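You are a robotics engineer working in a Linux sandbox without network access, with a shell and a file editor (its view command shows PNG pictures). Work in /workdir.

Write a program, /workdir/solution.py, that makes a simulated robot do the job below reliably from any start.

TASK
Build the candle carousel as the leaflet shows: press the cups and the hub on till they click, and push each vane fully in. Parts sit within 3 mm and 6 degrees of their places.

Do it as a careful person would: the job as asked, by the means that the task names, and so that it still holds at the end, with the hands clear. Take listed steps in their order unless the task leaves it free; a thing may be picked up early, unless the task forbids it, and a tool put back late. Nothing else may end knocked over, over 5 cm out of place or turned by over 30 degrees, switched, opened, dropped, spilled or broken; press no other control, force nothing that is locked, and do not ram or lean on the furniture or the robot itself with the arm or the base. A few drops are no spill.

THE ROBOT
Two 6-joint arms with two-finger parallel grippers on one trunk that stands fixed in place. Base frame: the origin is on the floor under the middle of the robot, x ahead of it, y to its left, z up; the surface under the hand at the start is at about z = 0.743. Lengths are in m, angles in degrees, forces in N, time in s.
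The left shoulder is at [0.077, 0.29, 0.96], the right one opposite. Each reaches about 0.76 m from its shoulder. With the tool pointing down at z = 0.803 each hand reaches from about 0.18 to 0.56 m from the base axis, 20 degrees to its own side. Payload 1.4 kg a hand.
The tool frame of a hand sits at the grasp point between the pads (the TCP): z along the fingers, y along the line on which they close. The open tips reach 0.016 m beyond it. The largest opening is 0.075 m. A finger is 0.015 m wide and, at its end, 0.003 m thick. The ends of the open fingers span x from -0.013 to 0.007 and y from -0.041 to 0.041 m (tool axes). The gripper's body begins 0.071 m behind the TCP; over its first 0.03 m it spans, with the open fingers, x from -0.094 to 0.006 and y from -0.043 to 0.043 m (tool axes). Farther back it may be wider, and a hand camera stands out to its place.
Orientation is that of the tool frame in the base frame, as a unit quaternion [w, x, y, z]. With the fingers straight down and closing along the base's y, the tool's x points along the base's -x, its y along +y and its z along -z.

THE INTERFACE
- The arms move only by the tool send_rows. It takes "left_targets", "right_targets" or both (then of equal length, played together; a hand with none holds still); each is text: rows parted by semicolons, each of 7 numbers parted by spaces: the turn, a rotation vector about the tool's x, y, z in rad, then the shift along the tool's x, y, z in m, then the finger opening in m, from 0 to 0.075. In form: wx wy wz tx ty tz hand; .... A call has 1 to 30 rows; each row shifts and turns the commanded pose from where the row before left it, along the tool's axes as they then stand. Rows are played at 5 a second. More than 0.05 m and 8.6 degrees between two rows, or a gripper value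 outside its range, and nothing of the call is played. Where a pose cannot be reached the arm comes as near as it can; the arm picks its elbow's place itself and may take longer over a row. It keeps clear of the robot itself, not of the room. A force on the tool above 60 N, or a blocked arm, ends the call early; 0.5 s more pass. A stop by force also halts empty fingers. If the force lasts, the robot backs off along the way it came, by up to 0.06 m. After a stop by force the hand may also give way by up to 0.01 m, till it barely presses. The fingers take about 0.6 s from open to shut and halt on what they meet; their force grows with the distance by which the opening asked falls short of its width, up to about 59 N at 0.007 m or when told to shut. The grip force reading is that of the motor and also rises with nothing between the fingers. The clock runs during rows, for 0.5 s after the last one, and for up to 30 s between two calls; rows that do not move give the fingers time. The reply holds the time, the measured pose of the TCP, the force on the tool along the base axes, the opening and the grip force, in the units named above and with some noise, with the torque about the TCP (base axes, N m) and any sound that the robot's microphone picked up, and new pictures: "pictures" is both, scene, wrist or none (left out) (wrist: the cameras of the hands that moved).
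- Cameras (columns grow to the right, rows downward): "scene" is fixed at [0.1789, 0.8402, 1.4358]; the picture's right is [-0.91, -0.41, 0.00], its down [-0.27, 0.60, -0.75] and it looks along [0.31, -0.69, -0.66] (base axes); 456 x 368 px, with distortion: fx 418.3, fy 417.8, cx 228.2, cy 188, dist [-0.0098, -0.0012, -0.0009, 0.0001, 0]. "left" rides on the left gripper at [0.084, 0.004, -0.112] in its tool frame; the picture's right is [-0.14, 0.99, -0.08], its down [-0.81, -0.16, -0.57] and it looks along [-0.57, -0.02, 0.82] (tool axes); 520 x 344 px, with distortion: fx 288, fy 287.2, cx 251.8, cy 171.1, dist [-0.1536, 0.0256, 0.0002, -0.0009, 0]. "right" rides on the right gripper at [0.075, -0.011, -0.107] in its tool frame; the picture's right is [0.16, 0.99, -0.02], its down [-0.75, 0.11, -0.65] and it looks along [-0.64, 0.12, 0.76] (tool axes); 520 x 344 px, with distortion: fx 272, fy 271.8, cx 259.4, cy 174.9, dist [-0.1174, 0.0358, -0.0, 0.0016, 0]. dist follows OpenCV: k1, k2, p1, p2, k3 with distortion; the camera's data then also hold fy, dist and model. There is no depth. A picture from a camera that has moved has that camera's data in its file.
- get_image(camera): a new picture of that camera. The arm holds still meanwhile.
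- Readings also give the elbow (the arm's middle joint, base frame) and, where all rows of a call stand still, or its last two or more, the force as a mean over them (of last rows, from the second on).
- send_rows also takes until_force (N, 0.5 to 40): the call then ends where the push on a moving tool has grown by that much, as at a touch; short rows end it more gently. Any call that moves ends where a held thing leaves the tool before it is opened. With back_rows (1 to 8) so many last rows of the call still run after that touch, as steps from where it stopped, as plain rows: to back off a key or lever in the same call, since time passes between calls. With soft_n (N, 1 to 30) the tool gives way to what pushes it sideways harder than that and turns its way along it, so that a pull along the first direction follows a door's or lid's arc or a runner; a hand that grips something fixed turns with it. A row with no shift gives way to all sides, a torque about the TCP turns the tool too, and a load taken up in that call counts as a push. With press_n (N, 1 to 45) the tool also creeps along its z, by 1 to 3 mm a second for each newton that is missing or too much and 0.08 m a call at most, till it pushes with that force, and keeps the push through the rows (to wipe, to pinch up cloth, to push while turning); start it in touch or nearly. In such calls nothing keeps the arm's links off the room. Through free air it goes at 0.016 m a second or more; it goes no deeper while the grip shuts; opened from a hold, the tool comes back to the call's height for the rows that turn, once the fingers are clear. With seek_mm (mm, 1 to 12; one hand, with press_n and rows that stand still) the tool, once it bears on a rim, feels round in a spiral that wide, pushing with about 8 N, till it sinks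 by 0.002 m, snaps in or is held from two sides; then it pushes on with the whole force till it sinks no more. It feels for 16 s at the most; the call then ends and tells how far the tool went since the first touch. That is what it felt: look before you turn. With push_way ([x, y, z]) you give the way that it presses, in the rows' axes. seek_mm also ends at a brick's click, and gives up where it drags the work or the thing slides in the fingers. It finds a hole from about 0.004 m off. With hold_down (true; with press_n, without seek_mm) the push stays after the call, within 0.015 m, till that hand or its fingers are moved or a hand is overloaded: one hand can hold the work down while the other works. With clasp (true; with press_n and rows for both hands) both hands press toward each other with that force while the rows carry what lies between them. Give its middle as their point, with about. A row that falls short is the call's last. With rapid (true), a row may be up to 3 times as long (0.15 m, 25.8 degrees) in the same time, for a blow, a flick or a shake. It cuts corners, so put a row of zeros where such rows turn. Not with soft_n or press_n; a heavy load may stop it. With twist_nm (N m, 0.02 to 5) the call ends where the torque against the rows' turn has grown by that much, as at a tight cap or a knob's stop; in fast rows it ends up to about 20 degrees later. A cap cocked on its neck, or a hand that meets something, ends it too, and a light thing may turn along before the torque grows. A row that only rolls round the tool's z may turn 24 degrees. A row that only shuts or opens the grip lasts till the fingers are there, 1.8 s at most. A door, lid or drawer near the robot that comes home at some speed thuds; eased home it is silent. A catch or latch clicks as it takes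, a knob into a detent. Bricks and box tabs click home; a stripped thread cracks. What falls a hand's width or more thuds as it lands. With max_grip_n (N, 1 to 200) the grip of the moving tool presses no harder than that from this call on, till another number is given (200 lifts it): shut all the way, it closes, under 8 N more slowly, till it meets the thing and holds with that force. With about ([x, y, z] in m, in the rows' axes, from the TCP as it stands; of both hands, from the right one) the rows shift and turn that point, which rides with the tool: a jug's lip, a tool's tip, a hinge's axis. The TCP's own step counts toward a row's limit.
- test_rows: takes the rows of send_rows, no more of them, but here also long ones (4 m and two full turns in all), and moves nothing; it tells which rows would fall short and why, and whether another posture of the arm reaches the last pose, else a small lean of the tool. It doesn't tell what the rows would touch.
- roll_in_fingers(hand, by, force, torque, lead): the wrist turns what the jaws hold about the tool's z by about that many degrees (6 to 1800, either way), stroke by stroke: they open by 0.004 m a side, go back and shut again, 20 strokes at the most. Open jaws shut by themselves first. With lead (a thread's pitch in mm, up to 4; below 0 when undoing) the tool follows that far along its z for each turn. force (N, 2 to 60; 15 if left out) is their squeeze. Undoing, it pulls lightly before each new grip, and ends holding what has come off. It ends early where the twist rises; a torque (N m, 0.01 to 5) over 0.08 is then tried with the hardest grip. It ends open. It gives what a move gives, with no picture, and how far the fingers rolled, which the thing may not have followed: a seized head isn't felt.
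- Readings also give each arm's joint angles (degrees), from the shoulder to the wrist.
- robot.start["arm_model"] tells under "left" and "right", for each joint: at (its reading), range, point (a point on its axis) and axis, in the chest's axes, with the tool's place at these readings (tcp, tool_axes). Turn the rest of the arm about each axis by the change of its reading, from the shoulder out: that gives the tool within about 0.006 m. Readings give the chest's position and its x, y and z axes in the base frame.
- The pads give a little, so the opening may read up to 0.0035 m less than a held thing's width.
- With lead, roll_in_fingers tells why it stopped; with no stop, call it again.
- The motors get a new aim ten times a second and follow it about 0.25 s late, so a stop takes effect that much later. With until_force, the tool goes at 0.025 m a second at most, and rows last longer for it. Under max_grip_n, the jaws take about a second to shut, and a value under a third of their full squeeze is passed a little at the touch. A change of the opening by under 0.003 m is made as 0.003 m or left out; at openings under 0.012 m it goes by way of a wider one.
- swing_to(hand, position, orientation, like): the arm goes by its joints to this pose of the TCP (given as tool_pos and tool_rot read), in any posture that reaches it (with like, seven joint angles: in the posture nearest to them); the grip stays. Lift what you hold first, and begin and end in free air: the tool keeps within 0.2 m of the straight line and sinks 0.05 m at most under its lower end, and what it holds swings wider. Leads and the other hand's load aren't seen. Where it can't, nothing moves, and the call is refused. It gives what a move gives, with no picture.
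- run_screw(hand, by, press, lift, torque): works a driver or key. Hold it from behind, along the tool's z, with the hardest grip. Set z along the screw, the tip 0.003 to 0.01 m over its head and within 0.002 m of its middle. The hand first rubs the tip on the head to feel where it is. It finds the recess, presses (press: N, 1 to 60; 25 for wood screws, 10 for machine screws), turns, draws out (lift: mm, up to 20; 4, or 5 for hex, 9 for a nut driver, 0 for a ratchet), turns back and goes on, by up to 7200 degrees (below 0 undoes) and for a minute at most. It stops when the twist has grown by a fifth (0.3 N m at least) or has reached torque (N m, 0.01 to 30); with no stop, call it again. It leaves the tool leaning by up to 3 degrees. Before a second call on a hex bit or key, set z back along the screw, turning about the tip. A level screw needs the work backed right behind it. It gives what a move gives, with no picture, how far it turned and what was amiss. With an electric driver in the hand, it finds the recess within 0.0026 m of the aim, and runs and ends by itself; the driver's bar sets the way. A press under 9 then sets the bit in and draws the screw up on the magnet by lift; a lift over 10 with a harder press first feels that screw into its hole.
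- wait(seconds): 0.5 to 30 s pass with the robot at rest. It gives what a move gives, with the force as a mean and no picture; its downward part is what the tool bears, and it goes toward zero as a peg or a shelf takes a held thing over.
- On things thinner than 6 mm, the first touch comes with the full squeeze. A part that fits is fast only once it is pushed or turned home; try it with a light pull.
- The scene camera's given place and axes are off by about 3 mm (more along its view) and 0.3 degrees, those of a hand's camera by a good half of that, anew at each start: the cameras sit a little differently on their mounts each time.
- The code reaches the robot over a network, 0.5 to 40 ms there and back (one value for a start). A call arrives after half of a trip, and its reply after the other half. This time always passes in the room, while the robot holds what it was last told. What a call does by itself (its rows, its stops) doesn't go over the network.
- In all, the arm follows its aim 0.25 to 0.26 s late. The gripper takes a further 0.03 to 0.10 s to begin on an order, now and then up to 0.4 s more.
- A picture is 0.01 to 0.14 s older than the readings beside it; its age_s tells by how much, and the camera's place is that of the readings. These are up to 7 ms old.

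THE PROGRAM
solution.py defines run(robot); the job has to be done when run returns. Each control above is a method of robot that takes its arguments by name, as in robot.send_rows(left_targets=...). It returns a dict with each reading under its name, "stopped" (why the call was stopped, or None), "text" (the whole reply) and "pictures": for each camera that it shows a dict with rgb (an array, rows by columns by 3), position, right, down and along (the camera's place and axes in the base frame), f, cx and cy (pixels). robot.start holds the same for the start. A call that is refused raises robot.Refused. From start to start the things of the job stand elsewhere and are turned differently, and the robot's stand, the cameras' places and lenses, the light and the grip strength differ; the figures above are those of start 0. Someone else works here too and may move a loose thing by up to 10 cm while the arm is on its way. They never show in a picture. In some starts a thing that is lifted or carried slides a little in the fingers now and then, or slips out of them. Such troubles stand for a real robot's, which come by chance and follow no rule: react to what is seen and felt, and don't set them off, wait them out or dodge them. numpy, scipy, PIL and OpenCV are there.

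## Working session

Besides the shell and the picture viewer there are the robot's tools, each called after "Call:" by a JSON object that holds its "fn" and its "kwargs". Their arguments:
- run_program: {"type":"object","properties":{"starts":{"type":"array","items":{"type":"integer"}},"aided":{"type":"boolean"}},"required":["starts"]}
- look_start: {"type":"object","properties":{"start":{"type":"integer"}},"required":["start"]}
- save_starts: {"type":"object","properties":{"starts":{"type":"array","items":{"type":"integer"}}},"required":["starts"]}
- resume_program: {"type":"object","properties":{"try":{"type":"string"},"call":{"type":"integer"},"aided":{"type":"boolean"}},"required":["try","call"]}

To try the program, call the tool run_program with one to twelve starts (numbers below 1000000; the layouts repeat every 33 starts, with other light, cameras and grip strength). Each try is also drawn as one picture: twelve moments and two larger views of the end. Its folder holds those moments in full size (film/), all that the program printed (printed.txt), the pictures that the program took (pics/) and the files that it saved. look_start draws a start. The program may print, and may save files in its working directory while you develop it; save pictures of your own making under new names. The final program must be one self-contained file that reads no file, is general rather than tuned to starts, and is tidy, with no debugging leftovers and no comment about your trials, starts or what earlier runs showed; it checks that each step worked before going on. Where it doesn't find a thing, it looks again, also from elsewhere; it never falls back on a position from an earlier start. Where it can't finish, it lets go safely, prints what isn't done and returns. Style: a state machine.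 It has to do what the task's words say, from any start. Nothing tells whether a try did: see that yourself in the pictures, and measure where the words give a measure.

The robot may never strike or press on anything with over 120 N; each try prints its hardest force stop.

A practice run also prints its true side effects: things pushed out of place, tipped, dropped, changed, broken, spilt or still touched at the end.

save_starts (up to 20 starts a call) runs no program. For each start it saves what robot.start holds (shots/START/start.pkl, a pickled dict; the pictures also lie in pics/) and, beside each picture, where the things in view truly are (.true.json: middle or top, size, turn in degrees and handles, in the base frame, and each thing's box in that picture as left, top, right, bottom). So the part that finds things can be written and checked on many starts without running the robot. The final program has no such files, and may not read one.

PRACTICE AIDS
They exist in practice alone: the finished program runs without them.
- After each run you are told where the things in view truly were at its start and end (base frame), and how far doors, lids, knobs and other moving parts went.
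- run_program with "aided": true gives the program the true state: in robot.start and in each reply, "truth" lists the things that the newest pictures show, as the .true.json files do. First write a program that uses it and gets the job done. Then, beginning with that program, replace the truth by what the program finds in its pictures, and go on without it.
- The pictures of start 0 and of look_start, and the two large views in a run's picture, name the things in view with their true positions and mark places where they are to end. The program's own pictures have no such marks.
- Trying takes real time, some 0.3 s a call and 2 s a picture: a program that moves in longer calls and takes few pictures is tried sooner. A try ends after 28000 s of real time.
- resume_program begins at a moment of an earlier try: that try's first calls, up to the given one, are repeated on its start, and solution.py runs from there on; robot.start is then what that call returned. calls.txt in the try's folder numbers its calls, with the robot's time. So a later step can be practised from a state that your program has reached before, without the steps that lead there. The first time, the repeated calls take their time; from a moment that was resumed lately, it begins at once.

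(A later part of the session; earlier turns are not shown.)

```bash
cd /workdir; cat src/g_bench.py
```

```text
# ---------------------------------------------------------------------------
# The bench: what is known of the scene, and moving and looking in it.
# ---------------------------------------------------------------------------

REST = np.array([20, -12, 10, 65, 0, 0]) * DEG
TOUR = np.array([(-30, -25, 35, 40, -10, 30), (-35, 5, 5, 70, -5, -10), (-45, 25, -5, 65, 10, 20), (-50, 30, -20, 76, 35, -70),
                 (-35, 5, 20, 65, 20, -70), (-30, -15, 20, 70, 25, -70), (0, -20, 30, 70, -35, -75), (0, 5, 0, 70, -10, 10),
                 (-5, 0, 20, 75, 30, 35), (10, -20, 15, 75, 0, 55), (25, -20, 30, 65, -20, 75), (50, 10, 0, 70, -35, 50),
                 (40, 0, 5, 76, -25, -15), (30, -10, 45, 20, 10, -45)]) * DEG
GAZE = unit(np.array([-0.33, 0, 0.94]))
USUAL_TABLE = 0.743
TRAVEL_HEIGHT = 0.11


def mirrored(arm, posture):
    return posture * np.where(np.array(JOINT_AXES) == 1, 1, SIDES[arm.side])


def grid(low, high, step):
    return combinations(*(np.arange(a, b + step / 2, step) for a, b in zip(low, high))).T


class Bench:
    def __init__(self, robot):
        self.arms = []
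        self.arms += [Arm(robot, side, self.arms) for side in SIDES]
        self.foot, self.parts, self.clutter = None, [], np.zeros((1, 3))
        self.table, self.scale = USUAL_TABLE, None
        self.unseen_height, self.daring = 0.09, 0.0
        self.borders, self.rails, self.creeps = None, None, [[], [], []]
        self.random = np.random.default_rng(0)

    def all(self, kind):
        return [part for part in self.parts if part.kind == kind]

    def loose(self, *kinds):
        return [part for part in self.parts if part.kind in kinds and not part.seat]

    def astray(self):
        return [part for part in self.parts if part.missed > 1]

    def besides(self, part):
        return [thing for thing in self.parts + self.arms if thing is not part]

    def free_seats(self, kind):
        return [seat for part in self.foot.family() for seat in part.seats if seat.kind == kind and not seat.part]

    def undone(self):
        """How many parts of each kind are still to be fitted, in the leaflet's order."""
        counts = {kind: fitting.count - len(self.all(kind)) + len(self.loose(kind)) for kind, fitting in FITTINGS.items()}
        return {kind: count for kind, count in counts.items() if count}

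    def next_kind(self):
        return next(iter(self.undone()), None)

    def resting(self, without=()):
        return [part for part in self.parts if part not in without and all(part is not arm.held for arm in self.arms)]

    def points(self, without=()):
        return np.concatenate([self.clutter] + [part.skin() for part in self.resting(without)])

    def inside(self, places):
        """How far the places lie within the patch of table over which the kit was spread."""
        return -(places[..., :2] @ self.borders[:, :2].T + self.borders[:, 2]).max(-1)

    def space(self, arm, without=(), alone=False):
        return Space(arm, self.table + self.unseen_height - 3 * MM, self.table + TRAVEL_HEIGHT, self.resting(without),
                     self.clutter, [mirrored(arm.other, REST)] if alone else [arm.other.posture, *arm.other.claims], self.daring)

    def dare(self, plan, *arguments):
        """What the plan gives with the least daring that gives anything."""
        for self.daring in (0.0, 2 * MM, 4.5 * MM):
            result = plan(*arguments)
            if result:
                return result
        self.daring = 0.0
        return None

    def go(self, arm, posture):
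        arm.trim = np.zeros(6)
        arm.follow(self.space(arm).route(arm.posture, posture))

    def move(self, arm, goal):
        if not arm.reaches(goal, 0):
            raise Setback("a pose is out of reach")
        self.go(arm, arm.calibration.posture(goal)[0])

    def rise(self, arm, height):
        arm.glide(self.space(arm).above(arm.tool, height))

    def rest(self, arm):
        if abs(arm.posture - mirrored(arm, REST)).max() > 3 * DEG:
            self.go(arm, mirrored(arm, REST))

    def showing(self, part, views):
        """Those of the views in which the part should be well seen."""
        return [view for view in views if length(part.middle() - view.eye) < 0.6 and len(outline_of(part, view, self.besides(part))[0]) >= 25]

    def likeness(self, part, views):
        return likeness(part.kind, part.pose, part.scale, views, self.besides(part))

    def look(self, arm):
        """A view from where the arm is. Counts for each loose part how many views in a row have failed to show it."""
        view = arm.look()
        for part in self.resting():
            if not part.seat and self.showing(part, [view]):
                part.missed = part.missed + 1 if self.likeness(part, [view]) < 0.25 else 0
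        return view

    def viewpoints(self, arm, points, shunned, distance, slope):
        """Poses of the hand for seeing the points across the shunned directions, the best first."""
        target = points.mean(0)
        yaws, pitches, extras = combinations(np.arange(-90, 91, 15) * DEG, np.arange(0, 61, 10) * DEG, (0, 0.04, 0.09, 0.16, 0.25, 0.36))
        poses = hand_pose(target, arm.bearing(target) + yaws, pitches) @ pose(-arm.lens - np.outer(distance + extras, GAZE))
        sights = poses[:, :3, :3] @ GAZE
        costs = 4 * extras + 0.6 * abs(np.arcsin(-sights[:, 2]) - slope) + 0.05 * abs(yaws)
        costs += np.max([(sights @ way) ** 2 for way in shunned] or [0], 0)
        space, queue = self.space(arm), sorted((costs[number], number, False) for number in np.flatnonzero(arm.reaches(poses, 4 * DEG)))
        while queue:
            cost, number, checked = heapq.heappop(queue)
            if checked:
                yield poses[number]
            elif space.gap(poses[number]) > 20 * MM:
                hidden = [thing.hides(points, carry(poses[number], arm.lens)) for thing in self.parts + [arm.other]]
                heapq.heappush(queue, (cost + 2 * np.any(hidden, 0).mean(), number, True))

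    def look_at(self, arm, points, apart_from=(), distance=0.25, slope=50 * DEG, across=()):
        """A list with a view of the points from another side than the given views, or an empty one if the arm can get none."""
        points = np.atleast_2d(points)
        shunned = [*across, *(unit(points.mean(0) - view.eye) for view in apart_from)]
        for at in itertools.islice(self.viewpoints(arm, points, shunned, distance, slope), 0, 30, 10):
            try:
                self.move(arm, at)
            except NoWay:
                continue
            return [self.look(arm)]
        return []

    def tour(self, wander):
        """Views of the whole table from many postures of both arms."""
        views = []
        for arm in self.arms:
            self.rest(arm.other)
            arm.spread()
            for posture in TOUR[::int(SIDES[arm.side])]:
                posture = mirrored(arm, posture) + wander * self.random.uniform(-1, 1, 6) * (1, 0, 0, 0.5, 1, 2)
                if not self.parts or self.space(arm).gaps([posture])[0] > 20 * MM:
                    self.go(arm, posture)
                    views.append(arm.look())
        return views

    def get_bearings(self, overview):
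        """Calibrate the arms, find the foot, which tells the table's height and the kit's size, and then the other parts."""
        marks, misfit = calibrate(overview.views, [arm.calibration for arm in self.arms])
        for self.foot in find_standing("foot", 1, overview, self.table, None, []) if misfit < 2 else ():
            self.parts, self.table, self.scale = [self.foot], self.foot.place[2], self.foot.scale
            for kind in ("spindle", "candle", "fir", "hub", "vane", "cup"):
                floor = self.table + RAIL_HEIGHT * self.scale * (kind == "vane")
                self.parts += find_standing(kind, FITTINGS[kind].count, overview, floor, self.scale, self.parts)
            self.map_surroundings(marks)

    def find_foot(self, overview):
        """Find the foot again, with all that it carries, if it has been moved. Tells whether its place is known."""
        if self.foot in self.astray():
            for found in find_standing("foot", 1, overview, self.table, self.scale, self.resting(self.foot.family())):
                self.foot.pose, self.foot.missed = nudged(self.foot.pose, found.place - self.foot.place), 0
                for part in self.foot.family():
                    follow_turn(part, nearest_views(overview.views, part.place, 4), self.parts)
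        return self.foot not in self.astray()

    def nearest_arms(self, place):
        return sorted(self.arms, key=lambda arm: length(place - shoulder(arm.side)) + bool(arm.held))

    def look_around(self, arm, place, distance, slopes):
        views = []
        self.rest(arm.other)
        arm.spread()
        for slope in slopes:
            views += self.look_at(arm, place, views, distance, slope * DEG)
        return views

    def trace(self, kind, overview):
        """Add a part that has strayed, if the overview and then closer looks show one. Tells whether they did."""
        scene = self.table, self.scale, self.resting(), self.free_seats(kind)
        for guess in find_strayed(kind, overview, *scene)[:2]:
            place = guess.middle()
            views = self.look_around(self.nearest_arms(place)[0], place, 0.2, (65, 40, 40)) + nearest_views(overview.views, place, 3)
            for part in find_strayed(kind, Overview(views, place[:2] - 0.13, place[:2] + 0.13), *scene):
                self.parts.append(part)
                self.note_seat(part, views)
                return True
        return False

    def note_seat(self, part, views):
        """Count a part as fitted if the views show it in a seat."""
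        for seat in self.free_seats(part.kind):
            if length(part.place - seat.pose[:3, 3]) < 25 * MM and not FITTINGS[part.kind].clicks:
                fit({seat.base: freedoms((4, 4, 1), (0, 0, 3))}, views, self.besides(seat.base))
                if length(part.place - seat.pose[:3, 3]) < (14 if part.kind == "vane" else 5) * MM:
                    part.seat, seat.part = seat, part
                    return

    def map_surroundings(self, marks):
        """Note the patch of table in use, the vanes' ribbed rest, and the marks seen on other things."""
        kit = np.concatenate([part.skin()[::3] for part in self.parts])
        self.borders = ConvexHull(kit[:, :2]).equations
        marks = marks[(marks[:, 2] > self.table) & (cKDTree(kit[:, :2]).query(marks[:, :2])[0] > 20 * MM)]
        marks = marks[(cKDTree(marks).query(marks, 3)[0][:, 2] < 40 * MM) & (self.inside(marks) < 0) & (marks[:, 0] > 0.2)]
        clouds = [self.clutter, marks]
        vanes = self.all("vane")
        if vanes:
            frame = pose(self.table * EZ, EZ * heading(np.mean([vane.pose[:3, 0] for vane in vanes], 0)))
            tabs = carry(inverse(frame), [vane.place for vane in vanes])[:, :2]
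            low, high = tabs.min(0) - (0.01, 0.04), tabs.max(0) + (0.1 * self.scale + 0.015, 0.04)
            ribs = itertools.product(np.add.outer(tabs[:, 0], RAILS * self.scale).ravel(), np.arange(low[1], high[1], 3 * MM))
            clouds += [carry(frame, grid([*low, MM], [*high, MM], 10 * MM)), carry(frame, [(x, y, RAIL_HEIGHT - 4 * MM) for x, y in ribs])]
            self.rails = frame, tabs[:, 1].min(), tabs[:, 1].max()
        self.clutter = np.concatenate(clouds)

    def confirm(self, part, views, doubt):
        """Refine the part's pose, and make sure that the newest view shows it there."""
        tilt, small = 2 * (tilt_of(part.pose) > 10 * DEG), part.kind in ("cup", "candle", "fir")
        fit({part: freedoms((doubt, doubt, 1.5), (tilt, tilt, max(tilt, 0.7 * doubt * (not small))), 0.025 * small)}, views, self.besides(part))
        part.scale = self.scale
        newest = self.showing(part, views)[-1:]
        if newest and self.likeness(part, newest) < 0.33:
            self.miss(part)
        self.check()

    def measure_fan(self, hub):
        """Find where the hub and its vanes are, and note how far each vane has crept since it was last seen or pushed."""
        before = {vane: creep_of(vane) for vane in hub.riders()}
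        views = [view for arm in self.arms for view in self.look_around(arm, hub.place - 0.03 * EZ, 0.3, (70, 35))]
        follow_turn(hub, views, self.parts)
        for vane in hub.riders():
            if follow_creep(vane, views, self.parts) < 0.3:
                self.unseat(vane)
        ways = {vane: freedoms((2, 1, 1), (1, 1, 1), axes=vane.pose[:3, :3]) for vane in hub.riders()}
        fit({hub: freedoms((2, 2, 1.5), (0.5, 0.5, 1)), **ways}, views, self.parts)
        for vane in ways:
            self.creeps_like(vane).append(min(creep_of(vane) - before[vane], 6 * MM))

    def creeps_like(self, vane):
        """The creeps noted for this vane's slot and for the opposite one, which holds alike."""
        return self.creeps[vane.seat.base.seats.index(vane.seat) % 3]

    def looseness(self, vane):
        """How far one touch of the fan is likely to shake this vane outward."""
        return max(sum(self.creeps_like(vane)) + MM, 0) / (len(self.creeps_like(vane)) + 0.5)

    def miss(self, part):
        (self.foot if part.seat else part).missed = 2

    def unseat(self, part):
        part.seat.part = part.seat = None
        self.miss(part)

    def check(self):
        for part in self.astray():
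            raise Setback(f"a {part.kind} is not where it was")
```

```bash
cd /workdir; cat src/d_arm.py src/e_plan.py
```

```text
# ---------------------------------------------------------------------------
# Driving the arms. Poses are true ones; only an arm's aim and read_tool are in the motors' terms.
# ---------------------------------------------------------------------------

STIFFNESS = np.array([80, 80, 80, 10, 10, 10])
FRICTION_LAG = np.array([0.15, 0.31, 0.16, 0.16, 0.19, 0.16]) * DEG
GIVE = 0.22 * MM
WIDE_OPEN = 0.075
PINCH = np.array([3, 0, 14]) * MM
HAND_PIECES = [Piece(corners / MM) for corners in (FINGER_TIP, FINGER_ROOT, PALM)]
ROOT_SKIN = HAND_PIECES[1].skin(9 * MM)
FINGER_SKIN = np.r_[FINGER_TIP, HAND_PIECES[0].skin(5 * MM), ROOT_SKIN]
LINK_BALLS = [(6, np.mgrid[-86:0:12, -36:37:12, -79:-78].reshape(3, -1).T * MM, 14),
              (6, np.linspace((-44, 0, -105), (-44, 0, -190), 6) * MM, 32), (6, [(-0.08, 0, -0.1)], 20),
              (3, np.linspace((74, 0, 45), (74, 0, 80), 3) * MM, 40), (3, np.linspace((0, 0, 0), (50, 0, 50), 3) * MM, 40),
              (2, np.linspace((0, 0, 45), (245, 0, 60), 9) * MM, 40), (1, np.linspace((0, 0, 90), (0, 0, 270), 7) * MM, 40)]


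def hand_hides(tool, width, points, eye):
    points, eye = carry(inverse(tool), points), carry(inverse(tool), eye)
    hidden = HAND_PIECES[2].hides(points, eye)
    for piece, way in itertools.product(HAND_PIECES[:2], (1, -1)):
        hidden |= piece.hides(points * (1, way, 1) - EY * width / 2, eye * (1, way, 1) - EY * width / 2)
    return hidden


def line(start, goal, step):
    count = int(max(length(goal[:3, 3] - start[:3, 3]), 0.15 * length(rotvec_of(goal @ inverse(start)))) / step) + 1
    return np.array([between(start, goal, k / count) for k in range(count + 1)])


def strokes(size, count, turning):
    """Shifts to and fro in the xy plane, which turn by an angle each row and grow to this size."""
    steps = np.arange(count)
    return ring(turning * steps, np.interp(steps, (0, count - 5, count - 1), (0.25, 1, 0)) * size * np.sin(0.8 * steps))


class Setback(Exception):
    """A step did not work; the scene has to be looked at anew."""


class Arm:
    def __init__(self, robot, side, arms):
        self.robot, self.side, self.arms = robot, side, arms
        self.calibration = Calibration(side)
        self.angles, self.play, self.trim = None, np.zeros(6), np.zeros(6)
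        self._note(robot.start)
        self.aim, self.adrift, self.opening = self.read_tool, True, WIDE_OPEN
        self.held, self.hold, self.claims = None, None, []
        self.sounds, self.pushing = "", 0.0
        picture = robot.start["pictures"][side]
        self.lens = carry(inverse(self.read_tool), picture["position"])

    @property
    def other(self):
        return next(arm for arm in self.arms if arm is not self)

    @property
    def tool(self):
        return self.calibration.correction(self.angles, self.play) @ self.read_tool

    @property
    def posture(self):
        return self.calibration.posture(self.tool)[0]

    def bearing(self, place):
        return heading(place - shoulder(self.side))

    def reaches(self, poses, margin=2 * DEG):
        return self.calibration.posture(np.asarray(poses))[1] > margin

    def balls(self, width):
        """Balls that cover the arm: the link, centre and radius of each."""
        camera = self.lens + (0.006, 0, -0.012)
        groups = [(6, (FINGER_SKIN + EY * width / 2) * (1, way, 1), 0.5) for way in (1, -1)]
        groups += [(6, [camera], 20), (6, np.linspace((-0.015, 0, -0.125), camera, 10), 12)] + LINK_BALLS
        return [np.concatenate(column) for column in zip(*[
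            (np.full(len(centres), link), centres, np.full(len(centres), radius * MM)) for link, centres, radius in groups])]

    def balls_at(self, posture):
        links, centres, radii = self.balls(self.width)
        frames = self.calibration.frames(posture)[links]
        return np.einsum("nij,nj->ni", frames[:, :3, :3], centres) + frames[:, :3, 3], radii

    def hides(self, points, eye):
        if length(carry(self.tool, self.lens) - eye) < 0.02:
            return np.zeros(len(points), bool)
        return hand_hides(self.tool, self.width, points, eye)

    def _note(self, reply):
        w, x, y, z = reply[self.side + "_tool_rot"]
        self.read_tool = pose(reply[self.side + "_tool_pos"], Rotation.from_quat([x, y, z, w]).as_rotvec())
        before, self.angles = self.angles, posture_for(self.side, self.read_tool)[0]
        if before is not None:
            self.play = np.clip(self.play + (self.angles - before) / (0.135 * DEG), -1, 1)
        self.width = reply[self.side + "_gripper_width"]
        self.force = np.array(reply.get(self.side + "_mean force", reply[self.side + "_contact_force"]))

    def _call(self, name, **arguments):
        try:
            reply = getattr(self.robot, name)(**arguments)
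        except self.robot.Refused as refusal:
            self.adrift = self.other.adrift = True
            raise Setback(f"{name} was refused: {refusal}") from refusal
        for arm in self.arms:
            arm._note(reply)
            if arm.held:
                arm.held.pose = arm.tool @ arm.hold
        self.sounds += " ".join(str(value) for key, value in reply.items() if key == "heard")
        return reply

    def relax(self):
        """Aim at the place where the tool is. This makes the aim known again after a stop, unless the robot refuses it."""
        self.aim = self.read_tool
        x, y, z, w = Rotation.from_matrix(self.aim[:3, :3]).as_quat()
        with contextlib.suppress(Setback):
            self._call("swing_to", hand=self.side, position=self.aim[:3, 3].tolist(), orientation=[w, x, y, z])
            self.adrift = False

    def _rows(self, postures):
        if self.adrift:
            self.relax()
        rows = []
        for goal in tool_at(self.side, postures):
            start, step = self.aim, inverse(self.aim) @ goal
            count = int(max(length(step[:3, 3]) / 0.048, length(rotvec_of(step)) / (8.3 * DEG))) + 1
            for k in range(count):
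                step = inverse(self.aim) @ between(start, goal, (k + 1) / count)
                row = np.r_[rotvec_of(step), step[:3, 3], self.opening].round(4)
                self.aim = self.aim @ pose(row[3:6], row[:3])
                rows.append(" ".join(f"{value:.4f}" for value in row))
        return rows

    def drive(self, *postures, **options):
        """Play a list of motor postures, one a row. A second list is played by the other arm meanwhile."""
        self.pushing = 0.0
        rows = {arm.side: arm._rows(each) for arm, each in zip((self, self.other), postures)}
        for first in range(0, len(rows[self.side]), 30):
            reply = self._call("send_rows", **{side + "_targets": "; ".join(rows[side][first:first + 30]) for side in rows}, **options)
            trouble = reply["stopped"] or next((key for key in reply if "out of reach" in key), None)
            if trouble:
                self.adrift = self.other.adrift = True
                raise Setback(trouble)

    def stay(self, rows, **options):
        if self.adrift:
            self.relax()
        self.drive([posture_for(self.side, self.aim)[0]] * rows, **options)

    def leads(self, postures, force=np.zeros(3)):
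        """Motor postures for true ones; each joint is led by what its friction and a push with this force take."""
        ways = np.clip(np.diff(postures, axis=0, prepend=[self.posture]) / (0.18 * DEG), -1, 1)
        motors = [self.calibration.motor_angles(posture, way) for posture, way in zip(postures, ways)]
        return motors + FRICTION_LAG * ways + self.trim + self.bend(postures, force)

    def follow(self, postures, force=np.zeros(3)):
        self.drive(self.leads(postures, force))

    def glide(self, goal, step=12 * MM):
        """Move the tool on a straight line."""
        self.follow(self.calibration.posture(line(self.tool, goal, step)[1:])[0])

    def settle(self, goal, within=1.0 * MM, tries=7):
        """Bring the fingertips, or the end of what they hold, to the goal more closely than friction lets one move do."""
        point = self.hold[:3, 3] if self.held else PINCH
        for attempt in range(tries):
            self.glide(goal)
            if length(carry(self.tool, point) - carry(goal, point)) < within + 0.15 * MM * attempt:
                return
            self.trim = np.clip(self.trim + 0.3 * (self.calibration.posture(goal)[0] - self.posture), -DEG, DEG)

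    def bend(self, posture, force=-EZ):
        """How far beyond their places the joints must aim for the fingertips to push with this force."""
        frames = link_frames(self.side, posture)
        levers = (frames[..., 6:, :, :] @ pose(PINCH))[..., :3, 3] - frames[..., :6, :3, 3]
        return np.cross(joint_axes(frames), levers) @ force / STIFFNESS

    def rub(self, at, force, shifts):
        """Keep up a light push while the tool is drawn aside by one shift a row."""
        self.follow(self.calibration.posture(pose(shifts) @ at)[0], force)

    def lasting_push(self, posture):
        """The force with which the arm can go on pushing down without counting as blocked."""
        ahead = inverse(tool_at(self.side, posture)) @ tool_at(self.side, posture + 35 * self.bend(posture))
        angle = Rotation.from_matrix(ahead[..., :3, :3]).magnitude()
        return 35 / np.maximum(length(ahead[..., :3, 3]) / 0.195, angle / (37 * DEG))

    def push(self, at, forces, rocking=0.0):
        """Push down with one force a row, while a torque of the given size circles to work the part in."""
        posture = self.calibration.posture(at)[0]
        torques = ring(0.8 * np.arange(len(forces)), rocking) @ joint_axes(link_frames(self.side, posture)).T
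        self.drive(self.calibration.motor_angles(posture, self.play) + np.outer(forces, self.bend(posture)) + torques / STIFFNESS)
        self.pushing = forces[-1]

    def ease(self):
        """Take the load off the tool without moving it."""
        for _ in range(2):
            self.drive([self.angles] * 2)

    def fingers(self, opening):
        self.opening = float(np.clip(opening, 0, WIDE_OPEN))
        self.stay(4)

    def shut(self, squeeze, rows=8):
        self.opening = 0.0
        self.stay(rows, max_grip_n=squeeze)

    def spread(self):
        """Empty fingers open wide with the next move, out of the camera's way."""
        self.opening = self.opening if self.held else WIDE_OPEN

    def look(self):
        self.stay(1)
        return View(self.robot.get_image(camera=self.side)["pictures"][self.side], self)


# ---------------------------------------------------------------------------
# Finding free ways for an arm.
# ---------------------------------------------------------------------------

BODY_SECTIONS = [((-1, -1), (0.125, 0.95)), ((-1, 0.74), (0.175, 0.86))]
ARM_GAP = 22 * MM
ROOMY = 25 * MM


class NoWay(Setback):
    """An arm found no free way, and has not moved."""


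class Space:
    """The room that one arm has, with given finger width and load, among things and the other arm.

    Where there is no other way, all gaps may be counted as wider by a little, the daring.
    """

    def __init__(self, arm, floor, cruise, parts, clutter, other_postures, daring):
        self.arm, self.floor, self.cruise, self.parts, self.daring = arm, floor, cruise, parts, daring
        things = np.concatenate([clutter] + [part.skin() for part in parts])
        voxels = np.floor(things / (7 * MM)) @ (1, 1e3, 1e6)
        self.fine, self.coarse = (cKDTree(cloud, balanced_tree=False) for cloud in (things, things[np.unique(voxels, return_index=True)[1]]))
        centres, radii = map(np.concatenate, zip(*map(arm.other.balls_at, other_postures)))
        self.other = [(cKDTree(centres[radii == radius]), radius + ARM_GAP) for radius in set(radii)]
        self.other_box = centres.min(0) - 0.13, centres.max(0) + 0.13
        self.load(max(arm.width, arm.opening), arm.held, arm.hold)

    def load(self, width, part=None, hold=None):
        self.links, self.centres, self.radii = self.arm.balls(width)
        return self.add(carry(hold, SKINS[part.kind][::len(SKINS[part.kind]) // 250] * part.scale)) if part else self

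    def add(self, points):
        """Let further points ride with the tool."""
        self.links, self.radii = np.r_[self.links, [6] * len(points)], np.r_[self.radii, [0] * len(points)]
        self.centres = np.r_[self.centres, points]
        return self

    def _spread(self, postures):
        """Where the balls are, and how far their centres are from the robot's trunk and the arm's own upper half."""
        links = self.arm.calibration.frames(postures)
        centres = np.empty((len(links), len(self.links), 3))
        for link in np.unique(self.links):
            mine = self.links == link
            centres[:, mine] = self.centres[mine] @ links[:, link, :3, :3].transpose(0, 2, 1) + links[:, None, link, :3, 3]
        upper = (centres - links[:, None, 1, :3, 3]) @ links[:, 1, :3, :3]
        upper[..., 2] -= np.clip(upper[..., 2], 0, LINKS[1, 2])
        own = [length(upper) - 55 * MM] + [length(centres[..., ::2] - centres[..., ::2].clip(*box)) for box in BODY_SECTIONS]
        return centres, np.where(self.links == 6, np.min(own, 0), np.inf)

    def allows(self, aims):
        """Whether the motors may be aimed at these postures."""
        return joint_margin(aims).min() > 0 and (self._spread(aims)[1] > self.radii).all()

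    def gaps(self, postures, enough=ROOMY):
        """How far the arm is from touching anything in each posture, as far as that is less than enough."""
        centres, own = self._spread(postures)
        gaps = np.minimum(centres[..., 2] - self.floor, own)
        thin, close = np.broadcast_to(self.radii < 5 * MM, gaps.shape), (centres == centres.clip(*self.other_box)).all(2)
        checks = [(self.fine, 0, thin, MM), (self.coarse, MM, ~thin, 0.04)] + [(*cloud, close, 0.04) for cloud in self.other]
        for tree, extra, chosen, largest in checks:
            if chosen.any():
                gaps[chosen] = np.minimum(gaps[chosen], tree.query(centres[chosen], distance_upper_bound=enough + extra + largest)[0] - extra)
        return np.minimum((gaps - self.radii).min(1) + self.daring, enough)

    def gap(self, *poses, enough=ROOMY):
        postures, margins = self.arm.calibration.posture(np.array(poses))
        return self.gaps(postures, enough).min() if margins.min() > 2 * DEG else -1.0

    def hidden(self, points, tool):
        """The share of the points that parts hide from the hand's camera."""
        return np.any([part.hides(points, carry(tool, self.arm.lens)) for part in self.parts], 0).mean()

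    def lowness(self, postures):
        """How far the hand or its load is below the height at which it should travel."""
        tools, mine = self.arm.calibration.frames(postures)[:, 6, 2], self.links == 6
        return np.maximum(self.cruise - tools[:, 3] - (tools[:, :3] @ self.centres[mine].T - self.radii[mine]).min(1), 0)

    def above(self, tool, height):
        """A pose of the tool that is up to this much higher, with a free straight way to it."""
        inward, need = unit((shoulder(self.arm.side) - tool[:3, 3]) * (1, 1, 0)), min(self.gap(tool) - MM, 5 * MM)
        for share, back in itertools.product((1, 0.6, 0.3), (0, 0.4, 0.8)):
            higher = nudged(tool, share * height * (EZ + back * inward))
            if self.arm.reaches(higher) and self.gap(*line(tool, higher, 0.012)[1:]) > need:
                return higher
        return tool

    def route(self, start, goal):
        """Postures, one a row, that lead from start to goal; near both, the way may be as narrow and low as it is there."""
        def distance(a, b):
            return length((a - b) * (0.45, 0.45, 0.35, 0.22, 0.17, 0.12))

        def steps(a, b, stride):
            return np.linspace(a, b, int(distance(a, b) / stride) + 2)[1:]

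        def free(a, b):
            postures = steps(a, b, 0.015)
            away = np.c_[distance(postures, start), distance(postures, goal)]
            need = np.minimum((end_gaps + 0.12 * care * away).min(1), ROOMY * care) - 2 * MM
            batches = np.array_split(random.permutation(len(postures)), len(postures) // 8 + 1)
            return ((self.lowness(postures) < np.maximum(end_lows - (care - 0.6) * away, 0).max(1) + 0.02).all()
                    and all((self.gaps(postures[batch]) > need[batch]).all() for batch in batches))

        end_gaps, end_lows, care = self.gaps([start, goal]), self.lowness([start, goal]), 1.0
        random = np.random.default_rng(0)
        trees, way = [[[start]], [[goal]]], [start, goal] if free(start, goal) else None
        for n in range(0 if way else 1500):
            care = max(1 - n / 1000, 0.35)
            mine, theirs = trees[n % 2], trees[1 - n % 2]
            lure = start + (goal - start) * random.random()
            lure[1:3] += ((-10 * DEG, 0) - lure[1:3]) * random.random()
            lure = np.clip(lure + random.normal(0, min(5 + n / 10, 30) * DEG, 6), JOINT_LOW + 8 * DEG, JOINT_HIGH - 8 * DEG)
            branch = mine[distance(np.array([branch[-1] for branch in mine]), lure).argmin()]
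            via = steps(branch[-1], lure, random.uniform(0.03, 0.2))[0]
            if abs(via[1:4].sum() - 60 * DEG) < 90 * DEG and via[2] > -60 * DEG and free(branch[-1], via):
                mine.append(branch + [via])
                rest = theirs[distance(np.array([branch[-1] for branch in theirs]), via).argmin()]
                if free(via, rest[-1]):
                    way = (mine[-1] + rest[::-1])[::-1 if n % 2 else 1]
                    break
        if way is None:
            raise NoWay(f"no free way for the {self.arm.side} arm")
        for i in range(len(way) - 2, 0, -1):
            if free(way[i - 1], way[i + 1]):
                del way[i]
        return np.concatenate([steps(a, b, 0.03) for a, b in zip(way, way[1:])])
```

```bash
cd /workdir; cat src/c_parts.py
```

```text
# ---------------------------------------------------------------------------
# The kit's parts, each made of convex pieces, and how they are fitted to pictures.
# ---------------------------------------------------------------------------

def redness(colour):
    return (colour[..., 0] - colour[..., 1]) / (colour[..., 0] + colour[..., 1] + 10)


def greenness(colour):
    return -redness(colour)


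def yellowness(colour):
    return (colour[..., 1] - colour[..., 2]) / (colour[..., 1] + colour[..., 2] + 10)


def lightness(colour):
    return 0.5 * np.log(colour.sum(-1) + 30)


def darkness(colour):
    return -lightness(colour)


class Piece:
    """A convex body or a flat face. Its cue is a measure of colour that is higher on it than beside it."""

    def __init__(self, corners, cue=None, weight=1.0, facing=None):
        self.corners, self.cue, self.weight, self.facing = np.array(corners, float) * MM, cue, weight, facing
        self.planes = np.unique(ConvexHull(self.corners).equations.round(6), axis=0) if facing is None else None

    def hides(self, points, eye):
        start = points @ self.planes[:, :3].T + self.planes[:, 3] + 0.3 * MM
        rate = (eye - points) @ self.planes[:, :3].T + 1e-12
        cross = -start / rate
        return np.where(rate < 0, cross, 0).max(1) < np.where(rate > 0, cross, 1).min(1)

    def skin(self, step=2.5 * MM):
        low, high = self.corners.min(0), self.corners.max(0)
        axes = [np.linspace(a, b, int((b - a) / step) + 2) for a, b in zip(low, high)]
        grid = np.stack(np.meshgrid(*axes), -1).reshape(-1, 3)
        outside = grid @ self.planes[:, :3].T + self.planes[:, 3]
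        gap, face = outside.max(1), outside.argmax(1)
        return (grid - gap[:, None] * self.planes[face, :3])[abs(gap) < step / 2]


def turned(*profile, at=(0, 0, 0)):
    """The corners of a round body, from its (radius, height) pairs in mm."""
    count = 4 * int(2.5 * np.sqrt(max(radius for radius, _ in profile)))
    return np.concatenate([ring(np.arange(count) * 2 * np.pi / count, radius, height) for radius, height in profile]) + at


def slab(outline, *heights):
    return [(x, y, z) for z in heights for x, y, *_ in outline]


STUDS = ring(np.arange(4) * 90 * DEG, 90, 18)
PEGS = ring(np.arange(3) * 120 * DEG, 43, 8)
SLOT_SLANT = 35 * DEG
SLOTS = [turn(EZ, a) @ pose((36, 0, 14), EX * SLOT_SLANT) for a in np.arange(6) * 60 * DEG]
HEXAGON = ring((np.arange(6) + 0.5) * 60 * DEG, 41.57)
BLADE = [(x, y * way) for x, y in [(22, 8), (86, 22), (96, 19), (100, 11)] for way in (1, -1)]
TAB = [(x, y * way) for x, y in [(0, 6.5), (2, 8), (22, 8)] for way in (1, -1)]

SHAPES = {
    "foot": [Piece(turned((112, 0), (112, 14), (108.3, 18)), darkness, 0.6), Piece(turned((10.8, 18), (10.8, 23.6)), yellowness),
             Piece(turned((2.7, 23.6), (2.7, 73), (1.7, 74)))]
            + [Piece(turned((2.7, 0), (2.7, 6), (2.1, 7), at=stud), yellowness, 2.0) for stud in STUDS],
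    "cup": [Piece(turned((11, 0), (11, 12)), yellowness, 0.7), Piece(turned((18, 12), (18, 13)), yellowness),
            Piece(turned((11.5, 12), (11.5, 28)), None, 0.7), Piece(turned((9.7, 28)), darkness, 0.7, EZ),
            Piece(turned((3.3, 0)), darkness, 3.0, -EZ)],
    "candle": [Piece(turned((8.2, 0), (9, 1), (9, 60), (4.3, 68.2)), redness)],
    "spindle": [Piece(turned((62, 0), (62, 8)), None, 0.5), Piece(turned((62, 8)), facing=EZ), Piece(turned((9, 8), (9, 188), (7.5, 190))),
                Piece(turned((3.9, 190), (3.9, 203), (2.8, 204.2)))]
               + [Piece(turned((2.5, 0), (2.5, 7), (1.8, 8), at=peg), yellowness, 2.0) for peg in PEGS],
    "fir": [Piece(turned((9, 0), (9, 12.1)), None, 0.5), Piece(turned((14.5, 12.1), (14.5, 21.2), (8.8, 30.5)), greenness),
            Piece(turned((12.1, 30.5), (5.8, 43.6)), greenness), Piece(turned((8.5, 43.6), (0.9, 61.7)), greenness)],
    "hub": [Piece(slab(HEXAGON, 0, 28), None, 0.5), Piece(slab(HEXAGON, 28), facing=EZ),
            Piece(turned((11, 28), (11, 44), (8.9, 49.3), (3, 52.4)), redness)]
           + [Piece(carry(slot, slab([(0, -7.8), (0, 7.8)], -2.3, 2.3)), darkness, 2.0, slot[:3, 0]) for slot in SLOTS],
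    "vane": [Piece(slab(outline, -2, 2), None, 0.5) for outline in (BLADE, TAB)]
            + [Piece(slab(outline, 2 * up), cue, 1.0, up * EZ) for outline in (BLADE, TAB) for up, cue in ((1, lightness), (-1, darkness))],
}
SKINS = {kind: np.concatenate([p.skin() for p in pieces if p.planes is not None]) for kind, pieces in SHAPES.items()}

RESTING_TILTS = {"cup": (0, 60, 112, 180), "candle": (0, 90), "spindle": (0,), "fir": (0, 105), "hub": (0, 90), "vane": (0,)}


def resting_pose(kind, tilt, scale):
    """The pose of a part that lies tilted so, with its middle over the origin."""
    skin = carry(turn(EY, tilt), SKINS[kind]) * scale
    return pose([*-skin.mean(0)[:2], -skin[:, 2].min()], EY * tilt)


Fitting = namedtuple("Fitting", "count base places outward depth clicks")
FITTINGS = {
    "cup": Fitting(4, "foot", pose(STUDS), EZ, 7, True),
    "candle": Fitting(4, "cup", [pose(14 * EZ)], EZ, 14, False),
    "spindle": Fitting(1, "foot", [pose(24 * EZ)], EZ, 50, False),
    "fir": Fitting(3, "spindle", pose(PEGS), EZ, 8, False),
    "hub": Fitting(1, "spindle", [pose(190 * EZ)], EZ, 14, True),
    "vane": Fitting(6, "hub", SLOTS @ pose(-20.4 * EX), EX, 20.4, False),
}


class Seat:
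    """The place for a part on another one, or (with no base) on the table."""

    def __init__(self, kind, base, local):
        self.kind, self.base, self.local, self.part = kind, base, local, None

    @property
    def pose(self):
        return self.base.pose @ nudged(self.local, self.local[:3, 3] * (self.base.scale * MM - 1)) if self.base else self.local

    @property
    def outward(self):
        return self.pose[:3, :3] @ FITTINGS[self.kind].outward if self.base else EZ

    @property
    def depth(self):
        return FITTINGS[self.kind].depth * self.base.scale * MM if self.base else 0.0

    @property
    def mouth(self):
        return self.pose[:3, 3] + self.outward * self.depth

    def way_left(self, part):
        return (part.place - self.pose[:3, 3]) @ self.outward

    @property
    def axes(self):
        """Two directions across the mouth and the one out of it, as rows."""
        across = unit(np.cross(self.outward, self.pose[:3, 1]))
        return np.array([across, np.cross(self.outward, across), self.outward])

    @property
    def entrance(self):
        """Points that have to be seen to bring a part in."""
        return self.mouth + ring(range(6), 7 * MM, 4 * MM) @ self.axes


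class Part:
    def __init__(self, kind, at, scale):
        self.kind, self._pose, self.scale = kind, at, scale
        self.seat, self.missed, self.shifts = None, 0, 0
        self.seats = [Seat(name, self, local) for name, fitting in FITTINGS.items() if fitting.base == kind for local in fitting.places]

    @property
    def pose(self):
        return self._pose

    @pose.setter
    def pose(self, at):
        """What the part carries moves along. What the foot carries is centred on its pin again."""
        change, self._pose = at @ inverse(self._pose), at
        for rider in self.riders():
            moved = change @ rider.pose
            rider.pose = nudged(moved, (rider.seat.pose - moved)[:3, 3] * (self.kind == "foot"))

    def riders(self):
        return [seat.part for seat in self.seats if seat.part]

    def family(self):
        return [self] + [member for rider in self.riders() for member in rider.family()]

    @property
    def place(self):
        return self.pose[:3, 3]

    @property
    def fallen(self):
        return bool(tilt_of(self.pose) > 20 * DEG)

    def point(self, local):
        """Where a point of the part's drawing (in metres) is."""
        return carry(self.pose, np.asarray(local) * self.scale)

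    def middle(self):
        return self.point(SKINS[self.kind].mean(0))

    def skin(self):
        return self.point(SKINS[self.kind])

    def depth_of(self, other):
        """How deep another part reaches into this one."""
        points = carry(inverse(self.pose), other.skin()) / self.scale
        bodies = [piece.planes for piece in SHAPES[self.kind] if piece.planes is not None]
        return -min((points @ planes[:, :3].T + planes[:, 3]).max(1).min() for planes in bodies)

    def hides(self, points, eye):
        points, eye = (carry(inverse(self.pose), p) / self.scale for p in (points, eye))
        hidden, along = np.zeros(len(points), bool), unit(eye - points)
        for piece in SHAPES[self.kind]:
            centre = piece.corners.mean(0)
            near = length(np.cross(centre - points, along)) < length(piece.corners - centre).max()
            if piece.planes is not None and near.any():
                hidden[near] |= piece.hides(points[near], eye)
        return hidden


def outline_of(part, view, others=(), spacing=3.0):
    """The visible points of the part's outlines: places, pixels, outward normals and piece numbers."""
    found = [(np.zeros((0, 3)), np.zeros((0, 3)), np.zeros(0, int))]
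    for number, piece in enumerate(SHAPES[part.kind]):
        corners = part.point(piece.corners)
        local = (corners - view.eye) @ view.camera[:3, :3]
        away = piece.facing is not None and unit(view.eye - corners.mean(0)) @ part.pose[:3, :3] @ piece.facing < 0.15
        corners, local = corners[local[:, 2] > 0.02], local[local[:, 2] > 0.02]
        if away or not piece.weight or len(corners) < 3:
            continue
        flat = local[:, :2] / local[:, 2:] * view.focal
        loop = cv2.convexHull(flat.astype(np.float32), returnPoints=False).ravel()
        loop = np.r_[loop, loop[0]]
        run = np.r_[0, np.cumsum(np.minimum(length(np.diff(flat[loop], axis=0)), 400))]
        count = int(np.clip(run[-1] / spacing, 10, 150))
        marks = np.interp((np.arange(count) + 0.5) / count * run[-1], run, np.arange(len(loop)))
        edge = np.minimum(marks.astype(int), len(loop) - 2)
        along = corners[loop[edge + 1]] - corners[loop[edge]]
        found.append((corners[loop[edge]] + (marks - edge)[:, None] * along, unit(along), np.full(count, number)))
    points, along, numbers = (np.concatenate(column) for column in zip(*found))
    pixels = view.project(points)
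    seen = sample(view.free, pixels) > 4
    if part.kind == "vane":
        seen &= abs(carry(inverse(part.pose), points)[:, 0] / part.scale - BLADE[0][0] * MM) > 0.01 * MM
    for other in {part, *others}:
        seen[seen] = ~other.hides(points[seen], view.eye)
    normals = unit(view.project(points + along * 0.1 * MM) - pixels)[:, ::-1] * (1, -1)
    return points[seen], pixels[seen], normals[seen], numbers[seen]


def edge_profiles(part, view, pixels, normals, numbers, reach):
    """How much like the part's edge the picture is at each half pixel along each normal, from 0 to 1."""
    steps = np.arange(-2 * reach - 4, 2 * reach + 5) / 2
    line = pixels[:, None] + normals[:, None] * steps[:, None]
    aside = (normals[:, ::-1] * (0.6, -0.6))[:, None]
    one, two = sample(view.colour, line + aside), sample(view.colour, line - aside)
    colour = (one + two) / 2
    gain = colour / (colour.mean(1, keepdims=True) + 1)
    light = colour * gain / 2
    slope = length(light[:, 5:-3] - light[:, 3:-5]) - 0.5 * length((one - two) * gain)[:, 4:-4]
    slope = np.maximum(slope, 0) * (sample(view.free, line[:, 4:-4]) > 3)
    for number, piece in enumerate(SHAPES[part.kind]):
        if piece.cue:
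            cue = piece.cue(colour[numbers == number])
            slope[numbers == number] *= np.clip((cue[:, :-8] - cue[:, 8:]) / 0.08, 0.05, 1)
    return slope / (slope + 8)


def freedoms(shift, tilt=(0, 0, 0), growth=0.0, axes=np.eye(3)):
    """The ways in which a pose is in doubt (mm and degrees along the axes), as columns."""
    doubt = np.diag(np.r_[np.multiply(shift, MM), np.multiply(tilt, DEG), growth])
    doubt[:6] = np.kron(np.eye(2), axes) @ doubt[:6]
    return doubt[:, doubt.any(0)]


def best_shift(profiles, rates, weights, reach):
    """A search for the change of pose that brings most of an outline onto edges."""
    random = np.random.default_rng(0)
    centres, rows = np.zeros((1, rates.shape[1])), np.arange(len(profiles))
    for spread, blur in ((1.3, 3.0), (0.5, 2.0), (0.2, 1.5), (0.08, 1.0)):
        soft = np.pad(ndimage.gaussian_filter1d(profiles, blur, axis=1) - profiles.mean(1, keepdims=True), ((0, 0), (1, 1)))
        tries = np.r_[centres, centres[random.integers(len(centres), size=400)] + spread * random.standard_normal((400, rates.shape[1]))]
        index = np.clip(np.round(2 * (tries @ rates.T + reach)).astype(int) + 1, 0, soft.shape[1] - 1)
        merit = soft[rows, index] @ weights / weights.sum() - 0.002 * (tries ** 2).sum(1)
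        centres = tries[np.argsort(-merit)[:8]]
    return centres[0]


def fit(doubts, views, others=(), slack=0.7 * MM):
    """Move the parts, each within its freedoms, till their outlines lie on the pictures' edges.

    Each camera may be off by slack. Fitted cups count with the foot. For each part, gives the share of its outline that found an edge.
    """
    if not views:
        return [0.0] * len(doubts)
    parts, starts = list(doubts), np.cumsum([0] + [ways.shape[1] for ways in doubts.values()])
    state = np.zeros(starts[-1] + 6 * len(views))
    origins = [(part.pose, part.scale, part.middle()) for part in parts]
    cameras, views = [view.camera for view in views], [copy.copy(view) for view in views]
    members = [(i, part, member) for i, part in enumerate(parts) for member in part.family() if member is part or member.kind == "cup"]
    for stage in range(3):
        rates, lines, weights, owners = [], [], [], []
        for (i, part, member), (j, view) in itertools.product(members, enumerate(views)):
            points, pixels, normals, numbers = outline_of(member, view, [*parts, *others])
            pull = ((view.project(points[:, None] + np.eye(3) * 1e-5) - pixels[:, None]) * normals[:, None]).sum(2) / 1e-5
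            rate = np.zeros((len(points), len(state)))
            twist = np.c_[pull, np.cross(points - part.middle(), pull), ((points - part.place) * pull).sum(1)]
            rate[:, starts[i]:starts[i + 1]] = twist @ doubts[part]
            rate[:, starts[-1] + 6 * j:starts[-1] + 6 * j + 6] = -slack * np.c_[pull, 3 * np.cross(points - view.eye, pull)]
            rates.append(rate)
            lines.append((member, view, pixels, normals, numbers))
            weights.append(np.array([piece.weight for piece in SHAPES[member.kind]])[numbers])
            owners.append(np.full(len(points), i))
        rates, weights, owners = (np.concatenate(column) for column in (rates, weights, owners))
        if len(rates) < 8:
            return [0.0] * len(parts)
        reach = 4 if stage else int(np.clip(3 * np.percentile(length(rates), 90), 4, 45))
        profiles = np.concatenate([edge_profiles(*line, reach) for line in lines])
        steps, rows, change = np.arange(-2 * reach, 2 * reach + 1) / 2, np.arange(len(rates)), np.zeros(len(state))
        for i in range(len(parts) if stage == 0 else 0):
            mine = np.flatnonzero(owners == i)
            mine, columns = mine[::len(mine) // 700 + 1], slice(starts[i], starts[i + 1])
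            if len(mine) >= 8:
                change[columns] = best_shift(profiles[mine], rates[mine, columns], weights[mine], reach)
        peaks = profiles * (profiles >= ndimage.maximum_filter1d(profiles, 3, axis=1))
        for width in ((2.5, 2.0, 1.5), (2.0, 1.5, 1.2), (1.2, 1.0))[stage]:
            now = rates @ change
            best = (peaks ** 2 * np.exp(-0.5 * ((steps - now[:, None]) / width) ** 2))[:, 1:-1].argmax(1) + 1
            before, here, after = (profiles[rows, best + k] for k in (-1, 0, 1))
            edge = steps[best] + np.clip(0.25 * (after - before) / np.maximum(2 * here - before - after, 1e-6), -0.25, 0.25)
            match = np.clip(2.5 * peaks[rows, best] - 0.3, 0, 1) / (1 + ((edge - now) / width) ** 4)
            firm = rates.T * (2 * weights * match)
            change = np.linalg.solve(firm @ rates + np.eye(len(state)), firm @ edge - state)
        state += change
        for i, (part, (first, scale, middle)) in enumerate(zip(parts, origins)):
            twist = doubts[part] @ state[starts[i]:starts[i + 1]]
            part.pose, part.scale = pose(middle + twist[:3], twist[3:6]) @ pose(-middle) @ first, scale * (1 + twist[6])
        for view, camera, twist in zip(views, cameras, slack * state[starts[-1]:].reshape(-1, 6)):
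            view.camera = nudged(camera, twist[:3], 3 * twist[3:])
    return [(weights * match)[owners == i].sum() / (weights[owners == i].sum() + 5) for i in range(len(parts))]
```

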